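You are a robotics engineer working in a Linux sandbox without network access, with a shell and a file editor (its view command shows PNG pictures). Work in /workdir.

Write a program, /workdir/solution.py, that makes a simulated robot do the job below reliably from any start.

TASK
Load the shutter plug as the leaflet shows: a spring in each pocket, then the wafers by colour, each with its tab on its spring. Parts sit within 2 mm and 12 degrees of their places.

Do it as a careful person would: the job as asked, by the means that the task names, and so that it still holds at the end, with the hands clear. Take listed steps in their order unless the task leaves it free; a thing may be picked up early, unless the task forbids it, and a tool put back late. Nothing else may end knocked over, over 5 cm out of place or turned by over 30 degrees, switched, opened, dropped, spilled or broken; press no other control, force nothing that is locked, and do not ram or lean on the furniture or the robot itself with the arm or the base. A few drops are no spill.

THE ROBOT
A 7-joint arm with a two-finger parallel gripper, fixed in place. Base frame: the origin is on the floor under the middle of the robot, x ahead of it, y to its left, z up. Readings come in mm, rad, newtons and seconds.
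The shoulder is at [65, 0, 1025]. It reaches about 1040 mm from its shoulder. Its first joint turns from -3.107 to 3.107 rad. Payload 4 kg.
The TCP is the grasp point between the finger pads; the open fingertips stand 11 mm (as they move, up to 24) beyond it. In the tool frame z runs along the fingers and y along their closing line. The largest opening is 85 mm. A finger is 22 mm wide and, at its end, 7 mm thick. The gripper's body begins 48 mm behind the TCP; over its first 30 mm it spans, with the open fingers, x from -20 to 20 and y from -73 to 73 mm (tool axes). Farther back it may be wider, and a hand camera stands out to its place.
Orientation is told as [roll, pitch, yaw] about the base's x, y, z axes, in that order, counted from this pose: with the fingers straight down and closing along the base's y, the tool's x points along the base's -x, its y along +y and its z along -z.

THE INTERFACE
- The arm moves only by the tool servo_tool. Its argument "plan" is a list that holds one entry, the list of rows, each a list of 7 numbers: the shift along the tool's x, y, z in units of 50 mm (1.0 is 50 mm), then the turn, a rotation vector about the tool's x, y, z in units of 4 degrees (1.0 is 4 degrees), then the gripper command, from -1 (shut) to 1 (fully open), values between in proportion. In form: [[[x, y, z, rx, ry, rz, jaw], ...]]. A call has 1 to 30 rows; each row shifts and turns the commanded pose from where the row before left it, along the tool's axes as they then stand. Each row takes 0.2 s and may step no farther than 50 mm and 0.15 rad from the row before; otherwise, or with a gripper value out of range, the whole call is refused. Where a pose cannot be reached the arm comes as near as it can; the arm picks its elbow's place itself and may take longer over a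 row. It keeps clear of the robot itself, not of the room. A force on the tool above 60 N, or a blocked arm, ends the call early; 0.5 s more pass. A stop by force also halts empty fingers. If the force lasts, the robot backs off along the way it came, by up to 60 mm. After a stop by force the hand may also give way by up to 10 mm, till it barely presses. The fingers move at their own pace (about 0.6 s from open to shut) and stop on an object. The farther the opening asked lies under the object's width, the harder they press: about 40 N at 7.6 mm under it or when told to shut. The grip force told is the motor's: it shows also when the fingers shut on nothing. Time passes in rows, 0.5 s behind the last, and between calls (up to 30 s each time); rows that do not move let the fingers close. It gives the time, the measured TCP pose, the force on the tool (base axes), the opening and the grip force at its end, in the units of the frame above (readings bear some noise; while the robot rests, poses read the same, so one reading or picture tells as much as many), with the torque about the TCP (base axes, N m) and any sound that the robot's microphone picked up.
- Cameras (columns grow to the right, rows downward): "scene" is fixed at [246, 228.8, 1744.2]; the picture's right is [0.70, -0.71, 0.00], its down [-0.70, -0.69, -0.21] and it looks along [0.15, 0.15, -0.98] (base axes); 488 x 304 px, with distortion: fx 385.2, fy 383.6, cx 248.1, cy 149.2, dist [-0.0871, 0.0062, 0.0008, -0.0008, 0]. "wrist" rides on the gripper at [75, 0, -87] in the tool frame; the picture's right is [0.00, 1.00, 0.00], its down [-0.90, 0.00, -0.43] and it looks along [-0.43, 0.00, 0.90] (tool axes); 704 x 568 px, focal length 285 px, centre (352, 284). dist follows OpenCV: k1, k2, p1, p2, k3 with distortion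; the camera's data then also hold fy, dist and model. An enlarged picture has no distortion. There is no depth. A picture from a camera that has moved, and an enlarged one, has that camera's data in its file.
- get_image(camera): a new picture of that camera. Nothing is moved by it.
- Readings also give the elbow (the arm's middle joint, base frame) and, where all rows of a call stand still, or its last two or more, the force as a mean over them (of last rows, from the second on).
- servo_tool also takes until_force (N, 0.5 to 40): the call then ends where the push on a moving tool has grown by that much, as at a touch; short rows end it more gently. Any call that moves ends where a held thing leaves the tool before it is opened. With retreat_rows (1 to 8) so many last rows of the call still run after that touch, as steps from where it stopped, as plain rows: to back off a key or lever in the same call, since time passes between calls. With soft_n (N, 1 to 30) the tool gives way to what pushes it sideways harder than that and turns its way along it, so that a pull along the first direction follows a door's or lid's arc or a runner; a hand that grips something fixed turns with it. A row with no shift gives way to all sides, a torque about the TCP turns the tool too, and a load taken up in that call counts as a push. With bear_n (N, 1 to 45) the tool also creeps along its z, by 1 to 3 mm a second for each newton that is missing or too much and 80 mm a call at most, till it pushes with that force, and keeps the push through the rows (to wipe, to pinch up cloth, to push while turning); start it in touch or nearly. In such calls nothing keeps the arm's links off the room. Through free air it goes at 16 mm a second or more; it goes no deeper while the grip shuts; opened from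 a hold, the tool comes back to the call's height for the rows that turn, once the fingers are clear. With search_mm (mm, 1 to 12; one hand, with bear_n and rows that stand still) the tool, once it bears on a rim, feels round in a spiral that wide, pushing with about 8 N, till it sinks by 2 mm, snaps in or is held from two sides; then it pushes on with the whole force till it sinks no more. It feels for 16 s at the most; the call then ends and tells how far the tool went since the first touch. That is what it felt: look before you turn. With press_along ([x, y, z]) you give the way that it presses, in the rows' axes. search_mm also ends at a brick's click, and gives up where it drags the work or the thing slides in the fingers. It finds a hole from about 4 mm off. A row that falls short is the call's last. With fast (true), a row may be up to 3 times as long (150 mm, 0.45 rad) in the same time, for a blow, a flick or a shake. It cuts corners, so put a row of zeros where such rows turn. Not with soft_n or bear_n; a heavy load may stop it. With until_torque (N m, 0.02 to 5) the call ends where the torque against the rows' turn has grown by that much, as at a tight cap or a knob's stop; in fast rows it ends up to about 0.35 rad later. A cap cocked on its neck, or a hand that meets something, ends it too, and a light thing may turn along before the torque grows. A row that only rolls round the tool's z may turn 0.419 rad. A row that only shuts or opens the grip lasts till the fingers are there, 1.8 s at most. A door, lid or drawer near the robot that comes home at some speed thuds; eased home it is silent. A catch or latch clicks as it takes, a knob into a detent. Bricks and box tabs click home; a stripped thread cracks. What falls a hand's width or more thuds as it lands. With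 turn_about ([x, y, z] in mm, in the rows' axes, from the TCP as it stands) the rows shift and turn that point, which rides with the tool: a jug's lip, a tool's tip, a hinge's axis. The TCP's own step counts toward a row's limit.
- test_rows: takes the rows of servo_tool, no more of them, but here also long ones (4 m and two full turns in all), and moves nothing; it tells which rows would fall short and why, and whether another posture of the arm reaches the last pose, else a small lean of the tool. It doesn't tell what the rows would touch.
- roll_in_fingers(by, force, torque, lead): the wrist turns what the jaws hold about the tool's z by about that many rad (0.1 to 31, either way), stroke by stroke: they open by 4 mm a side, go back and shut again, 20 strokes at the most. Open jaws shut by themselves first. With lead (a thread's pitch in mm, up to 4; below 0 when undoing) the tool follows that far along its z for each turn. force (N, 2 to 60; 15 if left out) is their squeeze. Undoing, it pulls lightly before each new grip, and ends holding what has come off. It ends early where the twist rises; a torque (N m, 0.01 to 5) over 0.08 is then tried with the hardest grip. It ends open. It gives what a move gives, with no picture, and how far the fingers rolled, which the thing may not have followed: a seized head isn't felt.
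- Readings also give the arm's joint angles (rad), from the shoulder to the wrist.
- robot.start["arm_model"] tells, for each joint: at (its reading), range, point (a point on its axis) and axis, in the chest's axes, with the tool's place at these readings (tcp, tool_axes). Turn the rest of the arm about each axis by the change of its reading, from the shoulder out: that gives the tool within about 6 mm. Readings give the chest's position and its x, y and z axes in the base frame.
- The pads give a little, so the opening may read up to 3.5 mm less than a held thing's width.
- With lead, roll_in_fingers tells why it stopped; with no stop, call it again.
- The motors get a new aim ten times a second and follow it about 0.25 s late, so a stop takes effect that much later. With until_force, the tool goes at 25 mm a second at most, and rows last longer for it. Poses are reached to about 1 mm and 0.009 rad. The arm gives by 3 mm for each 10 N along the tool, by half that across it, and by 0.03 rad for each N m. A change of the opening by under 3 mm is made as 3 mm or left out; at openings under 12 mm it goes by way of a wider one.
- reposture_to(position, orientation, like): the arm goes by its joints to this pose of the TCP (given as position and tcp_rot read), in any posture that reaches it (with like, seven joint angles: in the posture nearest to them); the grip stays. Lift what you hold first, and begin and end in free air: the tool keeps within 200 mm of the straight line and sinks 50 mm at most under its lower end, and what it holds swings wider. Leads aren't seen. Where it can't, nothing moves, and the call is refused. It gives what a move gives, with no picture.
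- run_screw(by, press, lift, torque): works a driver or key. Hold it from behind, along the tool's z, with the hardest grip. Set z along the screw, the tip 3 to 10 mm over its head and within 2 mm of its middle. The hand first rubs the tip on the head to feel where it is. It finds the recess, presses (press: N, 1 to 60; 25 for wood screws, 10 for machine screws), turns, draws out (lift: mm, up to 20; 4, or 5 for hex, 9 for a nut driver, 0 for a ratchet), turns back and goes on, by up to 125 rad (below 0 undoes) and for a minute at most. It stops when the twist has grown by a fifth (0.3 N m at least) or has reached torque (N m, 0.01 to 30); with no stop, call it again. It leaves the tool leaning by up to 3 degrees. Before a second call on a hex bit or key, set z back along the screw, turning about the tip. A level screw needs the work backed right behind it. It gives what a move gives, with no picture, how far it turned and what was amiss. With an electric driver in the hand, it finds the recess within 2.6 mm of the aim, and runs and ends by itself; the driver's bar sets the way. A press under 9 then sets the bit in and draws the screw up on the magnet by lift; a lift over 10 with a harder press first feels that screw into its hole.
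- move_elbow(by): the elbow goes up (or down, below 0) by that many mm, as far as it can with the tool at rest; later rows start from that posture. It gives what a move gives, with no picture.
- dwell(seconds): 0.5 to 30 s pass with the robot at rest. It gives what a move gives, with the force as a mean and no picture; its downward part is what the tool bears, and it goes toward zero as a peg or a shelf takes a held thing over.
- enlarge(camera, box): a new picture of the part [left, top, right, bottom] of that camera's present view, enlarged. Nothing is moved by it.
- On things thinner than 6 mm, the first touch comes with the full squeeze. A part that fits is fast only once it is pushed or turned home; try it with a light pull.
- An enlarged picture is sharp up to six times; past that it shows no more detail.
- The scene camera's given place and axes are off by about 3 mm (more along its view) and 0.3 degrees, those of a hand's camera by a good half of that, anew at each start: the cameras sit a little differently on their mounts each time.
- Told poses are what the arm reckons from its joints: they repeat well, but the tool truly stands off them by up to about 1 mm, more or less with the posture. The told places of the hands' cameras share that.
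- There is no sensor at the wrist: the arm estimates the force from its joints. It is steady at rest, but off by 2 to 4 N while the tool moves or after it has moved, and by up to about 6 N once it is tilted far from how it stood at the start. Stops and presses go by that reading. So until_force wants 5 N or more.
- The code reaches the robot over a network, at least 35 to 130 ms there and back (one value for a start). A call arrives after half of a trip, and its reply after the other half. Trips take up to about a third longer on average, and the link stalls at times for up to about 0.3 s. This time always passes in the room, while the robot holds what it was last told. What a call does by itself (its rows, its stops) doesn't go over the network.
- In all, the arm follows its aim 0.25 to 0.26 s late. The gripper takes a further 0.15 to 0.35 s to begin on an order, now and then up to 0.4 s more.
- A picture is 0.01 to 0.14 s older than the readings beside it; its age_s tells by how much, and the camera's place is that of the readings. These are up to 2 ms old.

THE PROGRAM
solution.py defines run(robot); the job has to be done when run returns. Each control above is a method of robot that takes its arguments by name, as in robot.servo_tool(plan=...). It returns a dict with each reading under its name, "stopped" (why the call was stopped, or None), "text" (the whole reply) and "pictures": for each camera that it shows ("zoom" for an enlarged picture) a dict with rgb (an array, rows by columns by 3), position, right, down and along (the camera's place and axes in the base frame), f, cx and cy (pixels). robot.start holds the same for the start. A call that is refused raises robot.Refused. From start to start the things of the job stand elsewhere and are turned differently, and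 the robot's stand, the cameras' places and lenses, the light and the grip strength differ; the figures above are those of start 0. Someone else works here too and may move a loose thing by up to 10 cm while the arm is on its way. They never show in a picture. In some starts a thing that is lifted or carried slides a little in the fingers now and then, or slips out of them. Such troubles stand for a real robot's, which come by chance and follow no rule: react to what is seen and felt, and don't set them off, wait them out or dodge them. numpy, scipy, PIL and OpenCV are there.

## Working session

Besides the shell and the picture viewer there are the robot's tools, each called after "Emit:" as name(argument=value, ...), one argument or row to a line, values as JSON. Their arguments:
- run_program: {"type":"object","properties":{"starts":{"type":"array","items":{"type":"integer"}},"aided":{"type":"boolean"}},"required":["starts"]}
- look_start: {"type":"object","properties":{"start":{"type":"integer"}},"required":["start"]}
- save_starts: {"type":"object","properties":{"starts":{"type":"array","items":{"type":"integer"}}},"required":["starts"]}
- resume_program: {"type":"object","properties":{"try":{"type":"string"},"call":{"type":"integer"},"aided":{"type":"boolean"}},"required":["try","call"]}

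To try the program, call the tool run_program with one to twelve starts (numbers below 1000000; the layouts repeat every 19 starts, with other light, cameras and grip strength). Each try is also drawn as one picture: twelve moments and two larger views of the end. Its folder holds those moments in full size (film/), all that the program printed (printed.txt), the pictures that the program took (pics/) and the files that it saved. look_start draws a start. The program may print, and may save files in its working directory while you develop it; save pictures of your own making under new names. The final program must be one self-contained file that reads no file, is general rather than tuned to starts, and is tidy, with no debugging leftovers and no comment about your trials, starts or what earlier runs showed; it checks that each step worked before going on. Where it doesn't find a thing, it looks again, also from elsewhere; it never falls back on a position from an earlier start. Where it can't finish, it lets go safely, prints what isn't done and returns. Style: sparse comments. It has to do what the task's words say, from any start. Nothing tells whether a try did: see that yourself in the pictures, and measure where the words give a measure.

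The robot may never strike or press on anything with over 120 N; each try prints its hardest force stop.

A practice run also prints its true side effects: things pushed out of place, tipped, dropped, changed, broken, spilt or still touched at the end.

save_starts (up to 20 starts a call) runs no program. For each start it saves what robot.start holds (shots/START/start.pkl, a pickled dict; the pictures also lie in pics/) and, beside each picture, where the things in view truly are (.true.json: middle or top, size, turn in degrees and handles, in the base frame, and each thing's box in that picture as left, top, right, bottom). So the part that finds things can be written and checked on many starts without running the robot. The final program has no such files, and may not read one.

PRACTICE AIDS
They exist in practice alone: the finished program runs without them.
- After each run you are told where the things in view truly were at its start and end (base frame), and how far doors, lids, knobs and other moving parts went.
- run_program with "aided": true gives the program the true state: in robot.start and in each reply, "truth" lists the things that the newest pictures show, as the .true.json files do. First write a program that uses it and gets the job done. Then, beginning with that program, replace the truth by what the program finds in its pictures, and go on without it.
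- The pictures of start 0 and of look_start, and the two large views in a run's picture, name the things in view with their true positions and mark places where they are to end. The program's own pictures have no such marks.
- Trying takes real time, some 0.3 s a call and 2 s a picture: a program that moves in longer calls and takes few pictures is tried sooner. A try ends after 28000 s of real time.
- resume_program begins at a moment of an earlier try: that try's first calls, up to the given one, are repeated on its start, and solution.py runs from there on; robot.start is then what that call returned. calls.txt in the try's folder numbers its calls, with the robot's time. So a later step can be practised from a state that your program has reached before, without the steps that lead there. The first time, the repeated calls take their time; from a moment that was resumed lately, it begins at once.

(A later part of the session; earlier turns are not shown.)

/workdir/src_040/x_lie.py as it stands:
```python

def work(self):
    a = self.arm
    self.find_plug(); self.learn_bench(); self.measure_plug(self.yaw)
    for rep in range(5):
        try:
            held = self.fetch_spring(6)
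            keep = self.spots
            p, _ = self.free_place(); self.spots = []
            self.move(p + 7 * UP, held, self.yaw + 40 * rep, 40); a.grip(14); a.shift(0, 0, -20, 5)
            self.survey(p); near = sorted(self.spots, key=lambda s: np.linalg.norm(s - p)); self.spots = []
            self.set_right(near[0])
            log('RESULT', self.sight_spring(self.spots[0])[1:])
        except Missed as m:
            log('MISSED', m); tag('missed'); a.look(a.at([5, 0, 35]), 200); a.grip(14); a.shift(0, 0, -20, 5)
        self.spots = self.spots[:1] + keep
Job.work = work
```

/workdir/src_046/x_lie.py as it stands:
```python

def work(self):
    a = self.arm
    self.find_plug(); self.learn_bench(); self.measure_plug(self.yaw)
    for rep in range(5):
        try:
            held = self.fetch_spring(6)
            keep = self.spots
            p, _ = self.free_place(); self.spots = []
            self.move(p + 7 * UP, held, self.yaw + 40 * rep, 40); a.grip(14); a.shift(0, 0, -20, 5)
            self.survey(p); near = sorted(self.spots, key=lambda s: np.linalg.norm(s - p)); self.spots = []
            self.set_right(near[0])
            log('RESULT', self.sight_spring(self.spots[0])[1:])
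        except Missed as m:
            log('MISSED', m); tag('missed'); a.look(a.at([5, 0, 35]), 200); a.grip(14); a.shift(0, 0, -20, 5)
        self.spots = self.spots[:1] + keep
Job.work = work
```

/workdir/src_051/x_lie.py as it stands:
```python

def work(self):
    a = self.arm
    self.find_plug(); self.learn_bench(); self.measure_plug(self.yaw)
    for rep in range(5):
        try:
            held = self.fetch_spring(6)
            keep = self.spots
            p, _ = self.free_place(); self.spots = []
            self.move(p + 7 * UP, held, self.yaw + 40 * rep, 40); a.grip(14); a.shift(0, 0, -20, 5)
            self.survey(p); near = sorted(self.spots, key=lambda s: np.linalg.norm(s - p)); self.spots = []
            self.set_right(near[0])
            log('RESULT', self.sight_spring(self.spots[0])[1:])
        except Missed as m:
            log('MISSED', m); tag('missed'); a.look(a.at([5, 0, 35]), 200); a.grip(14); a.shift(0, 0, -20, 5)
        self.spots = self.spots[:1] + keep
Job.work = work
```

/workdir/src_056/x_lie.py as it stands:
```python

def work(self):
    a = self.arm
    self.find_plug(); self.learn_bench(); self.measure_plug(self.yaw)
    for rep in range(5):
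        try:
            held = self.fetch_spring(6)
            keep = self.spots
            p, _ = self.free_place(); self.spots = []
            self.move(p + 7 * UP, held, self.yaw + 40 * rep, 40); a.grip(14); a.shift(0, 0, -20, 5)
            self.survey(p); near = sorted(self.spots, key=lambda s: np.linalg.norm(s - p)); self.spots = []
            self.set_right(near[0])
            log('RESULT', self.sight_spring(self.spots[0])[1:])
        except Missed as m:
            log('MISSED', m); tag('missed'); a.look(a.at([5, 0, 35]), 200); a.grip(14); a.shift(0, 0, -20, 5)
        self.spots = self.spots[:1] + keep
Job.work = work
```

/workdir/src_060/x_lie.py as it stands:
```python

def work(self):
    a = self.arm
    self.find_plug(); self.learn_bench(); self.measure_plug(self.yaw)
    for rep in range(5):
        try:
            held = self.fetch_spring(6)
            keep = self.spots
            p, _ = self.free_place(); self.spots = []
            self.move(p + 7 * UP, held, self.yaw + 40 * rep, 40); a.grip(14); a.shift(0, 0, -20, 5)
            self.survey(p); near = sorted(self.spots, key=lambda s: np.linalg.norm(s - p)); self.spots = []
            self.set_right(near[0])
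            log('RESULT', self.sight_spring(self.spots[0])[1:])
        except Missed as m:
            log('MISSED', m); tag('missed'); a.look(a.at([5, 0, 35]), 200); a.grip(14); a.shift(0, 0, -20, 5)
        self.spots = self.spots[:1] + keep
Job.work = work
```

```bash
cd /workdir && sed -n 1,420p src/d_job.py
```

```text
CODE = ('copper', 'brass', 'steel', 'steel', 'copper', 'brass')
SPRING_ORDER = (0, 2, 4, 1, 3, 5)
BENCH, HIGH_LOOK, TILE_LOOK, CLOSE_LOOK = 740.0, 390.0, 250.0, 190.0
WAFER_SEAT, WAFER_GRIP, OVERHANG, PLATE = 13.0, 9, 9.0, np.array([55, 31.5])
PAST, BACK = 0.8, -10
AJAR, LEAN, CORNER = 14.0, 68.2, np.array([-11.0, 0, TIP])
TILES = ((-100, 20), (-260, 20), (-260, -100), (-100, -100), (-100, -170), (60, -170), (60, -90), (-260, -170),
         (60, 20), (-400, 20), (-400, -100), (-260, 130), (220, -90), (220, 20), (220, -170), (-100, 130), (60, 130),
         (220, 130), (380, -130), (380, 0))


def tiles_round(x, y):
    return sorted(TILES, key=lambda tile: np.hypot(tile[0] - x, tile[1] - y))


def lean_for(point):
    """How far the hand has to lean outward to reach a point on the bench."""
    for lean in (0, 10, 20):
        R = down(azimuth(point) + 180, lean)
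        if stretch(point - R @ [-8, 0, TIP + 15], R) < REACH + 4:
            return lean
    return 30


class Unfinished(Exception):
    """The job cannot go on."""


class Job:
    def __init__(self, robot):
        self.robot, self.arm = robot, Arm(robot)
        self.bench, self.wood, self.rack, self.metals, self.askew = BENCH, None, None, {}, []
        self.empty, self.felt, self.open, self.seated = list(range(6)), set(), list(range(6)), set()
        self.held, self.missed, self.misses, self.presses = np.array([0, 0, TIP + 4]), None, 0, 0
        self.chance = np.random.default_rng(0)
        self.search_for(glints, 10, TILES)

    def place(self, x, y, z):
        return self.plug + rz(self.yaw) @ [x, y, z]

    def move(self, point, offset, yaw, lean=0.0):
        """Takes a point of the tool over everything on the bench to the given place."""
        leaning = lean or self.arm.R[2, 2] > -0.99
        self.arm.go(point - down(yaw, lean) @ offset, yaw, lean, self.bench + (130 if leaning else 100))

    def look_down(self, point, height, yaw, width=118, aside=(0, 0)):
        camera = np.append(point[:2], self.bench + height) + down(yaw)[:, :2] @ aside
        tool, out = camera - down(yaw) @ self.arm.mount, rz(self.yaw)[:, 1]
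        tool += max(NEAREST - (tool - SHOULDER) @ out, 0) * out
        self.move(within_reach(tool, down(yaw)), np.zeros(3), yaw)
        return self.arm.look(point if width else None, width)

    def overview(self, x=0, y=70):
        tag('over')  #D
        view = self.look_down(self.place(x, y, 0), HIGH_LOOK, self.yaw - 90, None)
        return view, Map(view, self.place(0, 0, -AXIS_HEIGHT), self.yaw, (420, 260), 1.5)

    def hover(self, place):
        self.arm.go(within_reach(np.append(place[:2], READY[2]), FLIP), azimuth(place) - 180)

    def measure_mount(self, places):
        """Finds how the hand camera sits, over the first of these places where the shut fingers show clearly."""
        self.arm.jaw = -1.0
        for k, place in enumerate(places):
            self.hover(place)
            mount, share = find_mount(self.arm.zoom([11, 0, 3], 118))
            log('mount', mount, share)  #D
            if share > 0.96 - 0.025 * k:
                self.arm.mount = mount
                return
        raise Missed('the fingers do not show clearly')

    def find_plug(self):
        arm = self.arm
        spots = cradle_spots(self.robot.get_image(camera='scene')['pictures']['scene'], BENCH)
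        places = [spot + rz(azimuth(spot)) @ [x, y, 0] for spot in spots for x, y in ((40, 0), (90, 60), (90, -60))]
        places += [SHOULDER + rz(azimuth(arm.p) + turn) @ [600, 0, 0] for turn in (0, 35, 70, -35, -70)]
        arm.unwind()
        self.measure_mount(places)
        arm.grip(85)
        for place in places:
            self.hover(place)
            for ring in blue_spots(arm.look(), BENCH, place)[:6]:
                view = arm.look(ring)
                self.plug, self.yaw, share = fit_plug(view, *rough_plug(view, ring), 12)
                log('plug', self.plug, self.yaw, share)  #D
                if share > 0.6:
                    self.neutral = plug_grey(view, self.plug, self.yaw)
                    return
        raise Unfinished('the plug was not found')

    def measure_plug(self, yaw, reach=45):
        """Fits the plug from close by, with the hand turned as it will work there."""
        fits = []
        self.move(self.place(0, 0, 40), [10, 0, TIP], yaw)
        for height in (36, 24):
            self.arm.go(self.place(0, 0, height) - self.arm.R @ [10, 0, TIP])
            tag('plug')  #D
            view = self.arm.look(self.place(0, 0, 10))
            fits.append(fit_plug(view, self.plug, self.yaw, reach, self.open))
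            log('fit', fits[-1])  #D
        fits = [fit for fit in fits if fit[2] > 0.55]
        if not fits:
            raise Missed('the plug is not where it was')
        self.plug, self.yaw = np.mean([fit[0] for fit in fits], axis=0), np.mean([fit[1] for fit in fits])
        self.bench = self.plug[2] - AXIS_HEIGHT

    def follow_plug(self, view):
        plug, _, share = fit_plug(view, self.plug, self.yaw, 0, self.open, self.open, 20.0)
        log('follow', (plug - self.plug) @ rz(self.yaw), share)  #D
        if share > 0.55:
            self.plug[:2] = plug[:2]

    def get_bearings(self):
        self.find_plug()
        self.measure_plug(self.yaw)
        _, flat = self.overview()
        self.wood = Wood(flat.rgb[flat.away(self.place(0, -60, 0)) < 130], self.neutral)
        self.leaflet_room = room_map(flat, leaflet_area(flat, self.wood))
        self.front = front_edge(flat)
        self.cradle, self.ledge = self.plug.copy(), self.place(-PLATE[0], 0, 8 - AXIS_HEIGHT)
        log('front', self.front)  #D

    def on_bench(self, point):
        return (point - self.plug) @ rz(self.yaw)[:, 1] > self.front + 8 and self.leaflet_room(point)[0] > 0

    def can_work(self, point, yaw):
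        """Whether the hand, turned so, keeps clear of the leaflet and of the end of its last joint's range."""
        return self.leaflet_room(point + 100 * down(yaw)[:, 0])[0] > -25 and abs(wrap(yaw - azimuth(point))) > 7

    def search_for(self, sign, apart, tiles):
        """Begins the search for a new kind of part."""
        self.sign, self.apart, self.tiles, self.rounds = sign, apart, list(tiles), 0
        self.spots, self.awkward, self.dismissed = [], [], []

    def survey(self, point):
        """Notes the places round a point that may hold a part of the kind that is being loaded."""
        tag('tile')  #D
        view = self.look_down(point, TILE_LOOK, self.yaw - 90, 264)
        for spot in spots_in(view, self.bench, self.wood, self.sign, self.apart):
            log('spot', (spot - self.plug) @ rz(self.yaw))  #D
            known = any(np.linalg.norm((spot - other)[:2]) < 10 for other in self.spots + self.awkward + self.dismissed)
            if not known and self.on_bench(spot) and not self.on_cradle(view.lift(spot, self.plug[2] + 8)):
                self.spots.append(spot)

    def survey_on(self, what):
        """Surveys the next part of the bench; when all were seen it begins anew, from other places."""
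        if self.tiles:
            point = self.place(*self.tiles.pop(0), -AXIS_HEIGHT)
            if self.leaflet_room(point)[0] > -60:
                self.survey(point)
            return
        self.rounds += 1
        if self.rounds > 3:
            raise Unfinished(f'no {what} was found')
        self.tiles = [(x + 30 * self.rounds, y - 20 * self.rounds) for x, y in TILES]
        self.dismissed, self.rack = [], None

    def on_cradle(self, points):
        return (abs((points - self.place(6.5, 0, 0)) @ rz(self.yaw)[:, :2]) < [35.5, 18]).all(-1)

    def sight_spring(self, spot):
        """Finds a spring from above: (view, point, yaw, floor), or None."""
        self.arm.jaw = jaw_for(AJAR)
        floor = np.append(spot[:2], self.bench)
        tag('sight')  #D
        view = self.look_down(floor, CLOSE_LOOK, self.yaw - 90)
        found = spring_at(view, floor, 11, self.wood)
        if found is None:
            return None
        point, yaw = found
        if self.wood.other(Map(view, point, 0, 12, 0.4)).mean() > 0.45:
            tag('sight2')  #D
            aside = self.look_down(point, CLOSE_LOOK, self.yaw - 90, aside=(0, 35))
            again = spring_at(aside, np.append(point[:2], self.bench), 11, self.wood)
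            if again:
                rise = height_of(view, point, aside, again[0]) - point[2]
                log('rise', rise)  #D
                if 4 < rise < 45:
                    return view, view.lift(point, point[2] + rise), yaw, self.bench + rise
        return view, point, yaw, self.bench

    def best_grip(self, view, point, floor, grips):
        """(room, grip) of the roomiest of these grips: (yaw, the part's x in the tool, half the hand's width)."""
        flat = Map(view, np.append(point[:2], floor), 0, 40, 0.25)
        things = self.on_cradle(flat.points)
        if floor == self.bench:
            things |= flat.wider_than(self.wood.other(flat), 6)
        for spot in self.spots + self.awkward:
            things |= (flat.away(spot) < 4) & (np.linalg.norm((spot - point)[:2]) > 7)
        room = room_map(flat, things & (flat.away(point) > 3))
        rated = []
        for yaw, x, half in grips:
            hand = np.array([(u - x, v, 0) for u in range(-11, 12, 2) for v in np.linspace(-half, half, 15)])
            if self.can_work(point - x * down(yaw)[:, 0], yaw):
                rated.append((min(room(point + hand @ down(yaw).T).min(), 4), (yaw, x, half)))
        if not rated:
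            raise Missed('the leaflet is in the way')
        return max(rated, key=lambda r: r[0] - 0.004 * abs(wrap(r[1][0] - self.yaw)) - 0.02 * abs(r[1][1])
                   + 0.4 * r[1][2])

    def free_place(self):
        """A clear place on the bench, and a yaw at which the hand can lean over there."""
        _, flat = self.overview(0, -20)
        things = flat.wider_than(self.wood.other(flat), 8) | (self.wood.metal(flat) > 0.8)
        for spot in self.spots + self.awkward:
            things |= flat.away(spot) < 4
        room = room_map(flat, things | ~flat.seen)
        hand = np.array([(u, v, 0) for u in range(-170, 21, 10) for v in (-20, 0, 20)])
        places = [(self.place(x, y, -AXIS_HEIGHT), self.yaw + turn) for x in range(-160, 161, 20)
                  for y in np.arange(min(self.front + 45, -70), -50, 10) for turn in (0, 180)]

        def merit(place):
            point, R = place[0], down(place[1], LEAN)
            x, y, _ = (point - self.plug) @ rz(self.yaw)
            return (min(room(point + hand @ down(place[1]).T).min(), 30) + 0.2 * min(y - self.front, 75)
                    - 0.03 * np.hypot(x, y + 90) - 10 * max(stretch(point - R @ CORNER, R) - REACH + 5, 0))

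        return max(places, key=merit)

    def check_hold(self, width, slack=0.8):
        if abs(self.arm.gap - width) > slack:
            raise Missed('the fingers do not hold the part')

    def take_standing(self, view, top, floor, lean=0.0):
        """Takes up a standing spring by its top; gives its foot's place in the tool."""
        arm, foot = self.arm, top - SPRING_TOP * UP
        yaws = azimuth(top) + np.arange(165, 196, 3) if lean else self.yaw + np.arange(0, 360, 3)
        room, (yaw, _, _) = self.best_grip(view, top, floor, [(yaw, 7.5, 15) for yaw in yaws])
        log('grip', room, yaw, lean)  #D
        back = 4 if room < 2.5 else 0
        offset = np.array([np.clip(8.5 - room, 7.5, 9.3) + back, 0, TIP + 6.5 - SPRING_TOP])
        up = -down(yaw, lean)[:, 2]
        self.move(top + 20 * up, offset, yaw, lean)
        arm.align(offset, top + 16 * up)
        if not arm.lower(6, 10):
            raise Missed('something is in the way of the fingers')
        if back:
            arm.shift(back, 0, 0)
        held = self.held = arm.R.T @ (foot - arm.p) * [1, 0, 1]
        arm.grip(0)
        log('held', held, arm.gap)  #D
        self.check_hold(4.0)
        arm.shift(0, 0, -15, 5, 0)
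        return held

    def set_down(self, place, held, yaw, lean=0.0, over=True):
        """Sets what is held on the bench, with the tool's point held at that place, and lets go."""
        arm, R = self.arm, down(yaw, lean)
        if over:
            self.move(place + 35 * UP, held, yaw, lean * (lean < 40))
        arm.go(place + 25 * UP - R @ held, yaw, lean)
        arm.go(place + 6 * UP - R @ held)
        tag('down'); arm.look(arm.at(held), 160)  #D
        arm.touch(np.round(-2.2 * R[2]), 30)
        log('set down', arm.at(held) - place)  #D
        if lean > 40:
            arm.shift(2, 0, -1)
            arm.grip(arm.gap - 1.5)
            arm.grip(arm.gap + 1.6)
        arm.grip(arm.gap + 10)
        arm.shift(0, 0, -25, 5)

    def lay_out(self, view, middle, yaw, floor, size, place, heading):
        """Moves a lying part of size (length, width) to a place, with its length along the hand's heading."""
        arm = self.arm
        grips = [(yaw + 90 * k, x * (size[k % 2] / 2 + 9), size[1 - k % 2] / 2 + 17)
                 for k in range(4) for x in (0, 0.4, -0.4, 0.75, -0.75)]
        _, (turn, x, half) = self.best_grip(view, middle, floor, grips)
        log('flat grip', _, turn - yaw, x, half)  #D
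        width = 2 * half - 34
        held = self.held = np.array([x, 0, TIP])
        arm.jaw = jaw_for(max(width + 8, AJAR))
        under = np.append(middle[:2], floor)
        self.move(under + 18 * UP, held, turn)
        arm.align(held, under + 12 * UP)
        if not arm.lower(7):
            raise Missed('something is in the way of the fingers')
        arm.touch((0, 0, 2), 12)
        tag('flat'); arm.look(arm.at(held), 160)  #D
        arm.grip(max(width - 5, 0))
        log('flat held', arm.gap, arm.at(held) - under)  #D
        self.check_hold(width, 1.8)
        arm.shift(0, 0, -10, 3, 0)
        self.set_down(place, held, heading + turn - yaw)

    def take_by_corner(self, point, heading, width):
        """Grips a lying part with the hand leaning far over, the fingers' lower corners at a point of the bench."""
        arm = self.arm
        arm.jaw = jaw_for(max(width + 8, AJAR))
        self.move(point + 25 * UP, CORNER, heading, LEAN)
        arm.align(CORNER, point + 12 * UP)
        arm.shift(-8, 0, 3)
        tag('corner'); arm.look(point, 118)  #D
        arm.touch((-2, 0, 1), 12)
        log('corner', (arm.at(CORNER) - point) @ down(heading))  #D
        tag('corner'); arm.look(point, 118)  #D
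        arm.grip(max(width - 5, 0))
        tag('corner'); arm.look(point, 118)  #D
        log('corner held', arm.gap)  #D
        self.check_hold(width, 1.8)
        arm.shift(25, 0, -10, 4)

    def set_right(self, spot):
        """Stands a lying, raised or far spring on a clear part of the bench."""
        self.arm.unwind()
        place, heading = self.free_place()
        log('free', (place - self.plug) @ rz(self.yaw), heading)  #D
        found = self.sight_spring(spot)
        if found is None:
            return
        view, point, yaw, floor = found
        if yaw is None:
            lean = lean_for(point)
            self.set_down(place, self.take_standing(view, point, floor, lean), self.arm.yaw(), lean)
        else:
            self.lay_out(view, point, yaw, floor, (11, 4), place, heading)
        self.spots.insert(0, place)
        found = yaw is not None and self.sight_spring(place)
        if not found or found[2] is None:
            return
        heading += (found[2] - heading + 90) % 180 - 90
        middle, R = np.append(found[1][:2], self.bench), down(heading, LEAN)
        # The pads have to cover the spring's middle, or they squeeze it out.
        self.take_by_corner(middle + PAST * down(heading)[:, 0], heading, 4)
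        foot = CORNER + R.T @ ((5.5 - PAST) * down(heading)[:, 0] + 2 * UP)
        self.set_down(place, foot, heading, BACK, False)

    def fetch_spring(self, wanted):
        """Takes up a spring; those that stand on the bench within easy reach come first."""
        while True:
            if self.spots:
                spot = self.spots.pop(0)
                found = self.sight_spring(spot)
                if found:
                    view, point, yaw, floor = found
                    if yaw is None and floor == self.bench and not lean_for(point):
                        return self.take_standing(view, point, floor)
                    if all(np.linalg.norm(point - other) > 4 for other in self.awkward):
                        self.awkward.append(point)
            elif self.awkward and (len(self.awkward) >= wanted or not self.tiles):
                self.set_right(self.awkward.pop(0))
            else:
                self.survey_on('further spring')

    def seat_spring(self, slot, held):
        """Lowers the spring just outside its pocket, draws it in against the pocket's wall and lets it down."""
        arm, side = self.arm, side_of(slot)
        goal = lambda: self.place((slot - 2.5) * PITCH, side * (POCKET_Y + 1.4), 13.9)
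        self.move(goal() + 14 * UP, held, self.yaw)
        self.check_hold(4.0)
        tag('held')  #D
        self.follow_plug(arm.look(self.place(0, 0, 10), 130))
        for along in (0, 0.6, -0.6, 1.2, -1.2):
            arm.align(held + [along, 0, 0], goal())
            log('slot', slot, along, (arm.at(held) - self.plug) @ rz(self.yaw))  #D
            if arm.lower(6):
                arm.shift(0, -2 * side, 0)
                log('drawn', (arm.at(held) - self.plug) @ rz(self.yaw))  #D
                if side * (arm.at(held) - self.plug) @ rz(self.yaw)[:, 1] > POCKET_Y - 0.1:
                    arm.shift(0, -side, 0)
                if arm.lower(3) or arm.at(held)[2] < self.plug[2] + 5.8:
                    log('release', (arm.at(held) - self.plug) @ rz(self.yaw), arm.reply['contact_force'])  #D
                    arm.grip(AJAR)
                    arm.shift(0, 0, -20, 5, 0)
                    return
            log('blocked at', (arm.at(held) - self.plug) @ rz(self.yaw))  #D
            tag('sblock'); arm.look(self.place(0, 0, 10), 130)  #D
            arm.shift(0, 0, -round(goal()[2] - arm.at(held)[2] + 2))
            self.check_hold(4.0)
        raise Missed('the spring does not go into its pocket')

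    def inspect(self, yaw):
        """Looks straight down on the plug, which may have slid in its cradle; gives the picture, its place and yaw."""
        self.arm.jaw = jaw_for(AJAR)
        for width in (160, 264, 160):
            view = self.look_down(self.place(-3, 0, 9), CLOSE_LOOK, yaw, width)
            slid = slid_by(view, self.plug, self.yaw)
            if slid is None:
                continue
            plug, turn, share = max((fit_plug(view, self.place(slid, y, 0), self.yaw, 0, self.open, stiff=20.0)
                                     for y in np.arange(-1.8, 1.9, 0.6)), key=lambda fit: fit[2])
            log('slid', slid, (plug - self.plug) @ rz(self.yaw), share)  #D
            self.plug = self.place(slid * (abs(slid) > 0.7), 0, 0)
            if width == 160:
                return (view, plug, turn) if share > 0.4 else (view, self.plug, self.yaw)
        raise Missed('the plug is not seen clearly')

    def reseat_spring(self, slot):
        """Feels for a spring that stands out of its pocket and, if there is one, puts it in anew."""
        arm, offset = self.arm, np.array([7.5, 0, TIP])
        mouth = self.place((slot - 2.5) * PITCH, side_of(slot) * POCKET_Y, PLUG_R + 0.7)
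        arm.jaw = jaw_for(AJAR)
        self.move(mouth + 16 * UP, offset, self.yaw)
        arm.align(offset, mouth + 12 * UP)
        arm.lower(6, 3, 3)
        self.held = offset + [0, 0, 7]
        arm.grip(0)
        arm.shift(0, 0, -15, 5, 0)
        log('perched', slot, arm.gap)  #D
        if arm.gap > 2:
            self.seat_spring(slot, self.held)
        else:
            self.felt.add(slot)

    def clear_spring(self, view, ignore):
        """Takes away a spring that lies on the plug or its cradle; False if there is none."""
        arm = self.arm
        middle, yaw, score = coil_at(view, self.place(3, 0, 4), 36, self.wood, ignore)
        log('stray', (middle - self.plug) @ rz(self.yaw), yaw, score)  #D
        if score < 0.06 or not self.on_cradle(middle):
            return False
        line = np.linspace(-5.5, 5.5, 12)[:, None] * rz(yaw)[:, 0]
        floors = self.cradle_height(middle + line)
        line += view.lift(middle, self.bench + np.median(floors) + 2)
        line[:, 2] += (floors - np.median(floors)).clip(0)
        body = (line[:, None] + 2 * np.vstack([rz(yaw).T[1:], -rz(yaw).T[1:]])).reshape(-1, 3)
        things = Map(view, middle, 0, 45, 1.0).points.reshape(-1, 3)
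```

```bash
cd /workdir && sed -n 420,930p src/d_job.py
```

```text
        things = Map(view, middle, 0, 45, 1.0).points.reshape(-1, 3)
        things[:, 2] = self.bench + self.cradle_height(things)
        grips = []
        for turn, x in product(range(0, 360, 90), range(-12, 13)):
            depth, tips, width = self.grip_from_above(things, body, yaw + turn, x, True)
            merit = min(depth, 4) - abs(x) / 8 - width / 5 + self.chance.uniform(0, 0.2 * self.misses)
            grips.append((merit, tips, width, yaw + turn))
        _, tips, width, yaw = max(grips, key=lambda grip: grip[0])
        log('stray grip', _, (tips - self.plug) @ rz(self.yaw), width, yaw)  #D
        place, heading = self.free_place()
        self.reach_round(body, tips, width, yaw)
        arm.grip(max(width - 5, 0))
        log('stray held', arm.gap)  #D
        self.check_hold(width, 1.8)
        arm.shift(0, 0, -15, 3, 0)
        self.set_down(place, self.held, heading)
        self.spots.insert(0, place)
        return True

    def next_spring(self):
        """Loads one more spring; False when all are in."""
        tag('check')  #D
        view, plug, yaw = self.inspect(self.yaw)
        states = pocket_states(view, plug, yaw, self.open)
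        empty = self.empty = [slot for slot in SPRING_ORDER if states.get(slot) == 'empty']
        perched = [slot for slot in SPRING_ORDER if states.get(slot) == 'perched' and slot not in self.felt]
        if not perched and not empty:
            return False
        loaded = [(slot, POCKET_Y, 7.5) for slot in range(6) if states.get(slot, 'filled') == 'filled']
        loaded += [(slot, y, 12) for slot in self.seated for y in (-4, 0, 4)]
        if self.clear_spring(view, [plug + rz(yaw) @ [(k - 2.5) * PITCH, side_of(k) * y, z] for k, y, z in loaded]):
            return True
        if perched:
            self.reseat_spring(perched[0])
        else:
            self.felt.discard(empty[0])
            self.seat_spring(empty[0], self.fetch_spring(len(empty)))
        return True

    def repeat(self, step):
        """Repeats a step till it finds nothing left to do."""
        self.misses = 0
        while self.misses < 20 and self.arm.reply['t'] < 6000:
            try:
                if self.missed is not None:
                    self.recover()
                if not step():
                    return
            except (Missed, ValueError, self.robot.Refused) as miss:
                print('Trying again:', miss)
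                if not isinstance(miss, Missed): traceback.print_exc(file=sys.stdout)  #D
                log('MISSED', miss, self.arm.p, self.arm.gap, self.arm.reply['joint angles'])  #D
                self.misses += 1
                if self.missed is None:
                    self.missed = self.arm.p
        raise Unfinished('too many attempts failed')

    def let_go(self):
        """Backs off and puts down what is still held."""
        arm = self.arm
        arm.read(arm.reply, sync=True)
        arm.rise(arm.p[2] + 25)
        tag('missed'); arm.look(arm.at([5, 0, 35]), 200)  #D
        if arm.gap > 1 and arm.reply['grasp_force'] > 5:
            self.missed, heading = self.free_place()
            self.set_down(self.missed, self.held, heading)

    def recover(self):
        """Frees the hand after a miss and looks for what may have fallen there."""
        self.let_go()
        self.arm.unwind()
        self.dismissed, self.rack = [], None
        if self.wood:
            self.survey(self.missed)
            self.spots.sort(key=lambda spot: np.linalg.norm((spot - self.missed)[:2]))
        self.missed = None

    def find_rack(self):
        self.arm.jaw, self.metals = 1.0, {}
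        for x, y in ((80, 40), (120, 130), (80, -60), (-120, 40)):
            view, _ = self.overview(x, y)
            self.rack = find_rack(view, self.place(80, -40, RACK_HEIGHT - AXIS_HEIGHT), self.wood)
            log('rack', self.rack)  #D
            if self.rack:
                centre, yaw = self.rack
                self.rack = centre, self.yaw + (yaw - self.yaw + 90) % 180 - 90
                return
        raise Unfinished('the wafer rack was not found')

    def racked_wafer(self, metal):
        """(top, direction of the tab) of a wafer of this metal in the rack, or None; one that is askew is set aside."""
        if self.rack is None:
            self.find_rack()
        self.arm.jaw = jaw_for(AJAR)
        for k in sorted(range(6), key=lambda k: self.metals.get(k) != metal):
            if self.metals.get(k, metal) != metal:
                continue
            centre, yaw = self.rack
            along = [(k - 2.5) * RACK_PITCH, 0, WAFER_TOP - RACK_HEIGHT]
            top = centre + rz(yaw) @ along
            tag('wafer')  #D
            found = wafer_from_above(self.look_down(top, CLOSE_LOOK, yaw - 90), top, yaw)
            log('wafer', k, found)  #D
            self.metals[k] = found and found[3]
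            if found:
                top, yaw, tab = found[:3]
                self.rack = top - rz(yaw) @ along, yaw
                if self.metals[k] == metal:
                    self.metals[k] = None
                    if tab and all(np.linalg.norm(top - other) > 3 for other in self.askew):
                        return top, tab * rz(yaw)[:, 1]
                    return self.pull_wafer(top, yaw)

    def cradle_height(self, points):
        """How high the cradle, the plug and its wafers stand over the bench at these places."""
        x, y, _ = np.moveaxis((points - self.cradle) @ rz(self.yaw), -1, 0)
        along, y = (points - self.plug) @ rz(self.yaw)[:, 0], abs(y)
        barrel = lambda radius: (y < radius) * (AXIS_HEIGHT + np.sqrt(np.maximum(radius ** 2 - y ** 2, 0)))
        plate = 8 * (abs(x) < PLATE[0]) * (y < PLATE[1])
        bolts = 12.5 * (np.hypot(abs(x) - 46, y - 22.5) < 5.3)
        walls = AXIS_HEIGHT * (abs(x - 2.2) < 20) * (y < 17.5)
        fork = 41 * (abs(x - 30) < 9) * (y < 11.5)
        wafers = (AXIS_HEIGHT + WAFER_SEAT) * np.isin(np.round(along / PITCH + 2.5), list(self.seated)) * (y < 6)
        return np.maximum.reduce([plate, bolts, walls, fork, wafers, barrel(PLUG_R) * (abs(along) < 23),
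                                  barrel(13.3) * (abs(along + 26) < 3.5)])

    def sight_wafer(self, near, reach, metals, over=0):
        """Finds a loose wafer of one of these metals from three sides: (things round it, body, axes), or None."""
        self.arm.jaw = jaw_for(AJAR)
        tag('three', 3)  #D
        views = [self.look_down(near, CLOSE_LOOK, self.yaw - 90, 190, aside) for aside in ((0, 0), (85, 85), (85, -85))]
        seen = Outlines(views, near, self.bench, self.wood)
        for _ in range(3):
            seeds = seen.seeds(reach)
            seeds = seeds[seeds[:, 2] > over]
            if len(seeds) < 20:
                break
            middle, turn, share = seen.fit(seeds)
            body = WAFER @ turn.T + middle
            log('pose', (middle - self.plug) @ rz(self.yaw) + [0, 0, 36], turn[2], share, len(seeds), metal_of(seen.colour(middle, turn), self.neutral))  #D
            if share < 0.72:
                break
            tops, others = self.things_round(seen, body)
            floors = tops[cKDTree(tops[:, :2]).query(body[:, :2], 21)[1], 2]
            under_ring = ((body - self.plug) @ rz(self.yaw)[:, 0] < -17) & (body[:, 2] < self.plug[2] - 13)
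            sunk = ((floors.min(1) > body[:, 2] + 3) & ~(under_ring & self.on_cradle(body))).mean() > 0.12
            sure = share > 0.9 or middle[2] < self.bench + 22
            log('sunk', sunk, sure)  #D
            if sure and not sunk and metal_of(seen.colour(middle, turn), self.neutral) in metals:
                # A wafer that seems to lie a little under its support lies on it.
                under = np.median(floors[:, 0]) + 1 - middle[2]
                return np.vstack([tops, others]), body + under * (0 < under < 4) * UP, turn
            seen.erase(body)

    def things_round(self, seen, body):
        """Points round a wafer: on the tops of bench, cradle and racks, and on other wafers."""
        flat = Map(seen.views[0], np.append(body.mean(0)[:2], self.bench + RACK_HEIGHT), 0, 45, 1.0)
        beside = lambda points: (abs((points - self.cradle) @ rz(self.yaw)[:, :2]) > PLATE + 4).any(-1)
        racks = flat.wider_than(flat.closed(flat.wider_than(self.wood.other(flat), 8), 16), 12) & beside(flat.points)
        tops, others = flat.points.copy(), seen.others(body)
        tops[..., 2] = self.bench + np.where(racks, RACK_HEIGHT, self.cradle_height(tops))
        return tops.reshape(-1, 3), others[beside(others)]

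    def grip_from_above(self, things, body, yaw, x, faces):
        """Plans a grip from above with the part's middle at the tool's x: (depth, place of the tips, width)."""
        R = down(yaw)
        origin = body.mean(0) - x * R[:, 0]
        between = abs((body - origin) @ R[:, 0]) < 11
        if between.mean() < 0.3 or not self.can_work(origin, yaw):
            return -99, origin, 0
        body = body[between]
        across = (body - origin) @ R[:, 1]
        origin, width = origin + (across.max() + across.min()) / 2 * R[:, 1], np.ptp(across)
        along, out = abs((things - origin) @ R[:, :2]).T
        swept = (along < 12.5) & (out > min(width, 14) / 2 - 1)
        # Above its tip a finger grows thicker.
        out = out - max(width + 6, AJAR) / 2
        clear = things[:, 2] - np.where(out < 8.5, 0, 1.8 * out - 12)
        tips = max(clear[swept].max(initial=self.bench), body[:, 2].min(), body[:, 2].max() - 12)
        sides = [body] if faces else [body[across < across.min() + 1], body[across > across.max() - 1]]
        return min(side[:, 2].max() for side in sides) - tips, np.append(origin[:2], tips), width

    def reach_round(self, body, tips, width, yaw):
        """Brings the open fingers down on both sides of a loose part, as far as they can go."""
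        arm, over = self.arm, np.append(tips[:2], body[:, 2].max() + 4)
        arm.jaw = jaw_for(max(width + 6, AJAR))
        self.move(over + 6 * UP, [0, 0, TIP], yaw)
        arm.align([0, 0, TIP], over)
        arm.touch((0, 0, 2), over[2] - tips[2] + 4, False)
        tag('flat'); arm.look(body.mean(0), 160)  #D
        x, _, z = ((body - arm.p) @ arm.R).T
        self.held = np.array([(x.max() + x.min()) / 2, 0, max(z.max(), TIP)])

    def best_wafer_grip(self, things, body, turn):
        """The best grip: (depth, place of the tips, width, yaw, pinched parts: 0 sides, 1 ends, 2 faces)."""
        grips = []
        for axis, square, x in product(range(3), (-90, 90), range(-12, 13, 2)):
            if abs(turn[2, axis]) < 0.75:
                yaw = bearing(turn[:, axis]) + square
                depth, tips, width = self.grip_from_above(things, body, yaw, x, axis == 2)
                # The narrow ends slip from under the fingertips unless these reach well past them.
                depth -= 2.5 * (axis == 1)
                merit = (3 * np.clip(depth - 1.2, -9, 0) + min(depth, 8) / 4 + (0, -2, 1)[axis] - abs(x + 2) / 8
                         + turn[:, 1] @ down(yaw)[:, 0] / 2 + self.chance.uniform(0, 0.1 * self.misses))
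                grips.append((merit, depth, tips, width, yaw, axis))
        return max(grips, key=lambda grip: grip[0])[1:]

    def drag_wafer(self, things, body):
        """Draws a wafer away from what keeps the fingers from it, with the shut fingertips pressed on it."""
        arm, top = self.arm, body[body[:, 2] > body[:, 2].max() - 3].mean(0)
        walls = cKDTree(things[things[:, 2] > top[2], :2])
        room = lambda points, most: min(walls.query(points[:, :2])[0].min(), most)
        pad = np.array([(u, v, 0) for u in range(-11, 12, 2) for v in range(-7, 8, 2)])
        plans = []
        for yaw, x, (u, v) in product(range(0, 360, 15), (0, 8, -8), ((1, 0), (-1, 0), (0, 1), (0, -1))):
            R = down(yaw)
            if self.can_work(top, yaw):
                clear = min(room(top + (pad + [s * u - x, s * v, 0]) @ R.T, 2.5) for s in (0, 10, 20))
                gain = sum(room(body + R @ [s * u, s * v, 0], 10) for s in (4, 10, 20))
                merit = 20 * clear + gain - abs(x) / 4 + self.chance.uniform(0, self.misses)
                plans.append((merit, clear, yaw, x, u, v))
        _, clear, yaw, x, u, v = max(plans)
        log('drag', clear, yaw, x, down(yaw) @ [u, v, 0] @ rz(self.yaw))  #D
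        if clear < 1.5:
            raise Missed('the fingers have no room at the wafer')
        arm.jaw = -1.0
        self.move(top + 30 * UP, [x, 0, TIP], yaw)
        arm.align([x, 0, TIP], top + 12 * UP)
        arm.touch((0, 0, 2), 20)
        tag('drag'); arm.look(top, 160)  #D
        if arm.at([0, 0, TIP])[2] > body[:, 2].max() + 2.5:
            raise Missed('something is in the way of the fingers')
        arm.shift(0, 0, 1)
        for _ in range(4):
            if arm.shift(5 * u, 5 * v, 0, 2) @ [u, v, 0] > 2.5:
                break
        tag('drag'); arm.look(top, 160)  #D
        arm.shift(0, 0, -15, 5)
        return top + down(yaw) @ [12 * u, 12 * v, 0]

    def regrip_flat(self, middle, side):
        """Lays a wafer that is held flat on the cradle's plate, its top overhanging, and takes it anew aslant.

        Its top lies toward that side of the tool's x. Gives its lower end's place in the tool.
        """
        arm, along = self.arm, rz(self.yaw)[:, 0]
        on_edge = [middle + side * (11 - OVERHANG), 0, TIP]
        self.move(self.ledge + 14 * UP, on_edge, self.yaw + 90 - 90 * side)
        arm.align(on_edge, self.ledge + 6 * UP)
        arm.touch((0, 0, 2), 12)
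        log('laid', (arm.at(on_edge) - self.ledge) @ rz(self.yaw), arm.gap)  #D
        foot = arm.at(on_edge) + (22 - OVERHANG) * along + UP
        arm.grip(22)
        tag('prop'); arm.look(self.ledge, 160)  #D
        on_edge = [9.5 - OVERHANG, 0, TIP]
        self.move(self.ledge + 14 * UP, on_edge, self.yaw, LEAN - 92)
        arm.align(on_edge, self.ledge + 6 * UP)
        arm.touch((1, 0, 2), 12)
        tag('prop'); arm.look(self.ledge, 160)  #D
        arm.grip(9)
        log('regrip', (arm.at(on_edge) - self.ledge) @ rz(self.yaw), arm.gap)  #D
        tag('prop'); arm.look(self.ledge, 160)  #D
        self.check_hold(14.0, 1.5)
        foot = arm.R.T @ (foot - arm.p) * [1, 0, 1]
        arm.shift(-4, 0, -10)
        return foot

    def shift_wafer(self, things, body, turn, place, heading):
        """Brings a loose wafer one step nearer to standing free; gives its new place."""
        arm = self.arm
        depth, tips, width, yaw, pinch = self.best_wafer_grip(things, body, turn)
        log('shift', depth, tips - body.mean(0), width, yaw, pinch)  #D
        if depth < 0.8:
            return self.drag_wafer(things, body)
        self.reach_round(body, tips, width, yaw)
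        top, body, middle = turn[:, 1] @ arm.R, (body - arm.p) @ arm.R, self.held[0]
        if pinch == 2:
            arm.grip(0)
        holds = 1.2 < arm.gap < width + 2 if pinch == 2 else arm.pinch(width)
        tilt = np.degrees(np.arctan2(top[0], -top[2]))
        log('flat held', arm.gap, arm.at([0, 0, TIP]) - tips, 'tilt', tilt, middle)  #D
        if not holds or arm.shift(0, 0, -8)[2] < -5:
            arm.grip(arm.gap + 10)
            raise Missed('the fingers do not hold the wafer')
        if pinch == 0 and abs(arm.gap - 14) < 1 and abs(abs(tilt) - 90) < 10 and abs(middle) < 6:
            foot, lean = self.regrip_flat(middle, np.sign(tilt)), LEAN
        else:
            lean = min(tilt, LEAN) if -35 < tilt < (110 if pinch else 50) else LEAN if abs(tilt) > 135 else 0
            lean *= pinch != 1
            up = down(heading, lean)[2]
            lowest = min((body @ up).min(), CORNER @ up, CORNER * [-1, 1, 1] @ up)
            foot = (body.mean(0) + up * (lowest - body.mean(0) @ up)) * [1, 0, 1]
        self.set_down(place, foot, heading, lean)
        return place

    def loose_wafer(self, spot, slot):
        """(top, direction of the tab) once the slot's wafer at this spot stands ready to be taken, or None."""
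        free = None
        for _ in range(10):
            self.arm.unwind()
            found = self.sight_wafer(np.append(spot[:2], self.bench + 15), 12, [CODE[slot]])
            if found is None:
                if free:
                    self.survey(spot)
                return None
            things, body, turn = found
            self.spots = []
            if turn[2, 1] > 0.985:
                if self.grip_from_above(things, body, bearing(-side_of(slot) * turn[:, 0]), 4, True)[0] > WAFER_GRIP:
                    return (body - WAFER @ turn.T)[0] + 11 * turn[:, 1], turn[:, 0]
            free = free or self.free_place()
            spot = self.shift_wafer(things, body, turn, *free)
        raise Missed('the wafer does not stand up')

    def clear_plug(self):
        """Takes away a wafer that lies on the plug or its cradle; False if there is none."""
        found = self.sight_wafer(self.place(3, 0, 0), 36, CODE, self.plug[2] - 3)
        if found:
            self.spots.insert(0, self.shift_wafer(*found, *self.free_place()))
        return bool(found)

    def fetch_wafer(self, slot):
        """Takes up the slot's wafer by its faces; gives the place of its lower end in the tool."""
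        arm, offset = self.arm, np.array([4.0, 0, TIP - WAFER_GRIP])
        found, stale = None, self.rack is not None
        while found is None:
            loose = bool(self.spots)
            if loose:
                self.dismissed.append(self.spots.pop(0))
                found = self.loose_wafer(self.dismissed[-1], slot)
            else:
                found = self.racked_wafer(CODE[slot])
                if found or self.spots:
                    continue
                if stale:
                    self.rack, stale = None, False
                else:
                    self.survey_on(f'{CODE[slot]} wafer')
        self.dismissed = []
        top, tab = found
        self.move(top + (WAFER_GRIP + 9) * UP, offset, bearing(-side_of(slot) * tab))
        if loose: tag('lpre'); arm.look(top); log('ltop', top)  #D
        if not loose:
            tag('pre')  #D
            seen, share = wafer_from_side(arm.look(top), top, arm.R, 45)
            log('side', (seen - top) @ arm.R, share)  #D
            if share < 0.5 or np.linalg.norm(seen - top) > 3.5:
                self.askew.append(top)
                raise Missed('the wafer is not where it was')
            top = seen
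        arm.align(offset, top + (WAFER_GRIP + 4) * UP)
        if not arm.lower(7, WAFER_GRIP - 3):
            raise Missed('something is in the way of the fingers')
        held = self.held = arm.R.T @ (top - 22 * UP - arm.p) * [1, 0, 1]
        arm.grip(0)
        log('held', held, arm.gap)  #D
        self.check_hold(2.0)
        arm.shift(0, 0, -15, 3, 0)
        return held

    def seat_wafer(self, slot, held):
        """Sets the wafer's end into its slot, as far as the fingers clear the others, and lets it down."""
        arm = self.arm
        goal = lambda: self.place((slot - 2.5) * PITCH, -0.17 - 0.28 * side_of(slot), 17.5)
        self.move(goal() + 8 * UP, held, self.yaw - 90)
        self.check_hold(2.0)
        tag('wheld')  #D
        self.follow_plug(arm.look(self.place((slot - 2.5) * PITCH, 0, 10)))
        for across, along in ((0, 0), (0.6, 0), (-0.6, 0), (0, 0.5), (0, -0.5), (1.2, 0), (-1.2, 0)):
            arm.align(held + [across, along, 0], goal())
            log('slot', slot, across, along, (arm.at(held) - self.plug) @ rz(self.yaw))  #D
            if arm.lower(*np.diff(np.round(np.linspace(0, self.tips_over_seat() - 2, 6)))):
                log('release', (arm.at(held) - self.plug) @ rz(self.yaw), self.tips_over_seat())  #D
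                arm.shift(0, 0, -2)
                tag('wrel'); arm.look(self.place((slot - 2.5) * PITCH, 0, 10))  #D
                arm.grip(AJAR)
                arm.shift(0, 0, -14, 4)
                return self.press_down(slot)
            log('blocked at', (arm.at(held) - self.plug) @ rz(self.yaw))  #D
            if arm.at(held)[2] < self.plug[2] + 7:
                # It stands on the spring, which a stroke toward the pocket sets upright.
                arm.stroke(2 * side_of(slot))
            arm.shift(0, 0, -round(goal()[2] - arm.at(held)[2] + 2))
            tag('wblock'); arm.look(self.place((slot - 2.5) * PITCH, 0, 10))  #D
            self.check_hold(2.0)
        raise Missed('the wafer does not go into its slot')

    def seat_of(self, slot):
        return self.place((slot - 2.5) * PITCH, 0, WAFER_SEAT)

    def tips_over_seat(self):
        return self.arm.at([0, 0, TIP])[2] - self.plug[2] - WAFER_SEAT

    def press_down(self, slot):
        """Brings the shut fingertips down to where a seated wafer's top is, in case it has stuck on its way."""
        arm = self.arm
        tag('wcheck'); arm.look(arm.at([4, 0, 40]))  #D
        arm.grip(0)
        for _ in range(3):
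            way = round(self.tips_over_seat() - 0.3)
            if way < 1 or arm.lower(*[3] * (way // 3), *[1] * (way % 3)):
                break
            log('stuck', self.tips_over_seat())  #D
            # Drawing its top toward the tab levers its foot off the pocket's floor.
            arm.stroke(3 * side_of(slot))
        log('pressed', self.tips_over_seat())  #D
        stuck = self.tips_over_seat() > 1.6
        arm.shift(0, 0, -20, 5, 0)
        if stuck:
            return self.pull_wafer(self.seat_of(slot), self.yaw)
        self.seated.add(slot)
        self.open = [other for other in self.open if other != slot]

    def press_again(self, slot):
        self.move(self.seat_of(slot) + 19 * UP, [4, 0, TIP], self.yaw - 90)
        self.press_down(slot)

    def press_raised(self):
        """Presses down a wafer that is seen to stand higher than the others; False if there is none."""
        tag('level')  #D
        view = self.look_down(self.place(0, 0, 11), CLOSE_LOOK, self.yaw, 150, (0, -130))
        ends = wafer_ends(view, self.plug, self.yaw)
        log('ends', ends, ends.max() - np.median(ends))  #D
        if ends.max() < np.median(ends) + 1.2:
            return False
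        slot = int(ends.argmax())
        self.seated.discard(slot)
        self.presses += 1
        if self.presses > 4:
            raise Unfinished('a wafer stays too high')
        self.press_again(slot)
        return True

    def pull_wafer(self, top, yaw):
        """Takes a wafer that is not right out of its slot, in the plug or the rack, and sets it on the bench."""
        arm, offset = self.arm, np.array([0, 0, TIP])
        place, heading = self.free_place()
        arm.grip(9)
        self.move(top + 26 * UP, offset, yaw - 90)
        arm.align(offset, top + 20 * UP)
        arm.touch((0, 0, 2), 40)
        self.held = offset + [0, 0, 20]
        arm.grip(0)
        log('pulled', arm.gap, arm.at(offset) - top)  #D
        self.check_hold(2.0)
        arm.shift(0, 0, -30, 3, 0)
        self.set_down(place, self.held, heading)
        self.spots.insert(0, place)

    def next_wafer(self):
        """Loads one more wafer, or takes out one that is wrong; False when all are in or a spring is missing."""
        tag('slots')  #D
        view, plug, yaw = self.inspect(self.yaw - 90)
        states = slot_states(view, plug, yaw, plug_grey(view, plug, yaw))
        log('tabs', states)  #D
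        self.open = [slot for slot in range(6) if states[slot] is None]
        self.seated -= set(self.open)
        odd = any(states[slot] != ((CODE[slot], True) if slot in self.seated else None) for slot in range(6))
        if odd and self.clear_plug():
            return True
        for slot in range(6):
            if states[slot] not in (None, (CODE[slot], True)):
                self.pull_wafer(self.seat_of(slot), self.yaw)
                return True
            if states[slot] and slot not in self.seated:
                self.press_again(slot)
                return True
        self.empty = [slot for slot, state in pocket_states(view, plug, yaw, self.open).items() if state == 'empty']
        if self.empty:
            return False
        if not self.open:
            return self.press_raised()
        self.seat_wafer(self.open[0], self.fetch_wafer(self.open[0]))
        return True

    def work(self):
        self.repeat(self.get_bearings)
        self.repeat(self.next_spring)
        self.repeat(lambda: self.measure_plug(self.yaw - 90, 20))
        for _ in range(3):
            self.search_for(patches, 16, tiles_round(100, -60))
            self.repeat(self.next_wafer)
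            if not self.empty:
                self.move(self.place(0, 0, 40), [10, 0, TIP], self.yaw); tag('end'); self.arm.look(self.place(0, 0, 10))  #D
                return
            self.search_for(glints, 10, tiles_round(0, -60))
            self.repeat(self.next_spring)
        raise Unfinished('the springs do not stay in')

    def withdraw(self):
        """Leaves the hand empty and well above the bench."""
        for step in (self.let_go, lambda: self.arm.rise(READY[2])):
            try:
                step()
            except (Missed, ValueError, self.robot.Refused) as problem:
                print('While withdrawing:', problem)


def run(robot):
    job = Job(robot)
    try:
        job.work()
        print('Done: six springs and six wafers are in.')
    except Exception as problem:
        if not isinstance(problem, Unfinished): traceback.print_exc(file=sys.stdout)  #D
        springs = [slot + 1 for slot in sorted(job.empty)]
        wafers = [slot + 1 for slot in range(6) if slot not in job.seated]
        print(f'Not done ({problem}). Counted from the blue end, springs {springs} and wafers {wafers} are not in.')
    job.withdraw()
```

```bash
cd /workdir && cat src/x_lie.py; ls runs | grep 066; for s in 113; do grep -n -i -B12 -A6 "force\|stopped" runs/066_start$s/log.txt | head -80; done
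```

```text
VARIANTS = [(0.8, -10), (0.6, -12), (1.0, -8)]
def work(self):
    global PAST, BACK
    a = self.arm
    self.repeat(self.get_bearings)
    n = [int(abs(a.mount[1]) * 100)]
    def step():
        global PAST, BACK
        if a.reply['t'] > 1300: return False
        held = self.fetch_spring(6)
        keep = self.spots
        p, _ = self.free_place(); self.spots = []
        self.move(p + 7 * UP, held, self.yaw - 20 * (n[0] % 5), 40); a.grip(14); a.shift(0, 0, -20, 5)
        self.survey(p); near = sorted(self.spots, key=lambda s: np.linalg.norm(s - p)); self.spots = keep
        n[0] += 1
        PAST, BACK = VARIANTS[n[0] % 3]
        if near:
            log('BEGIN', PAST, BACK)
            self.set_right(near[0])
            found = self.sight_spring(self.spots[0])
            log('RESULT', PAST, BACK, 'gone' if not found else 'standing' if found[2] is None else 'lying')
        return True
    self.repeat(step)
Job.work = work
066_start100
066_start101
066_start102
066_start104
066_start105
066_start106
066_start107
066_start112
066_start113
066_start114
066_start115
066_start116
243-touch 2.2 [365.7 387.4 767.6] [-2.0, -1.7, 4.9]
244-set down [-0.09  0.71  1.95]
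245-      [v071_sight t=679.0]
246-ring [357.74 394.49 749.73] 0.86 coil [354.73 393.2  741.53] 24 0.036
247-RESULT 1.0 -8 standing
248-      [v072_sight t=680.6]
249-ring [357.66 394.57 749.73] 0.78 coil [356.23 391.55 741.53] 66 0.035
250-grip 4 -44.79179851499328 0.0
251-lower 6 0.1 [363.4 389.2 779.7] [-1.6, -1.6, 2.3]
252-lower 10 -0.4 [363.4 388.9 769.2] [-1.9, -0.5, 2.2]
253-held [ 8.01 -0.   29.69] 4.0
254-      [v073_over t=700.8]
255:   STOP 705.6 stopped in row 5: the force on the tool passed its limit at 60 N (the readings are from after the stop); the commanded pose is now the measured one [368.7, 371.7, 766.1] 4.0
256:Trying again: stopped in row 5: the force on the tool passed its limit at 60 N (the readings are from after the stop); the commanded pose is now the measured one
257:MISSED stopped in row 5: the force on the tool passed its limit at 60 N (the readings are from after the stop); the commanded pose is now the measured one [368.7 371.7 766.1] 4.0 [-0.084, 1.11, -0.848, 1.874, 0.079, 0.377, 1.546]
258:   STOP 705.6 stopped in row 5: the force on the tool passed its limit at 60 N (the readings are from after the stop); the commanded pose is now the measured one [368.7, 371.7, 766.1] 4.0
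259-      [v074_missed t=707.2]
260-      [v075_over t=713.0]
261-      [v076_down t=720.1]
262-touch -0.4 [352.1 400.3 772.6] [-1.3, -2.3, 1.4]
263-touch 0.7 [352.2 400.3 771.7] [-2.2, -0.9, 1.0]
264-touch 0.4 [351.9 400.  769.4] [-2.1, -2.1, 1.4]
```

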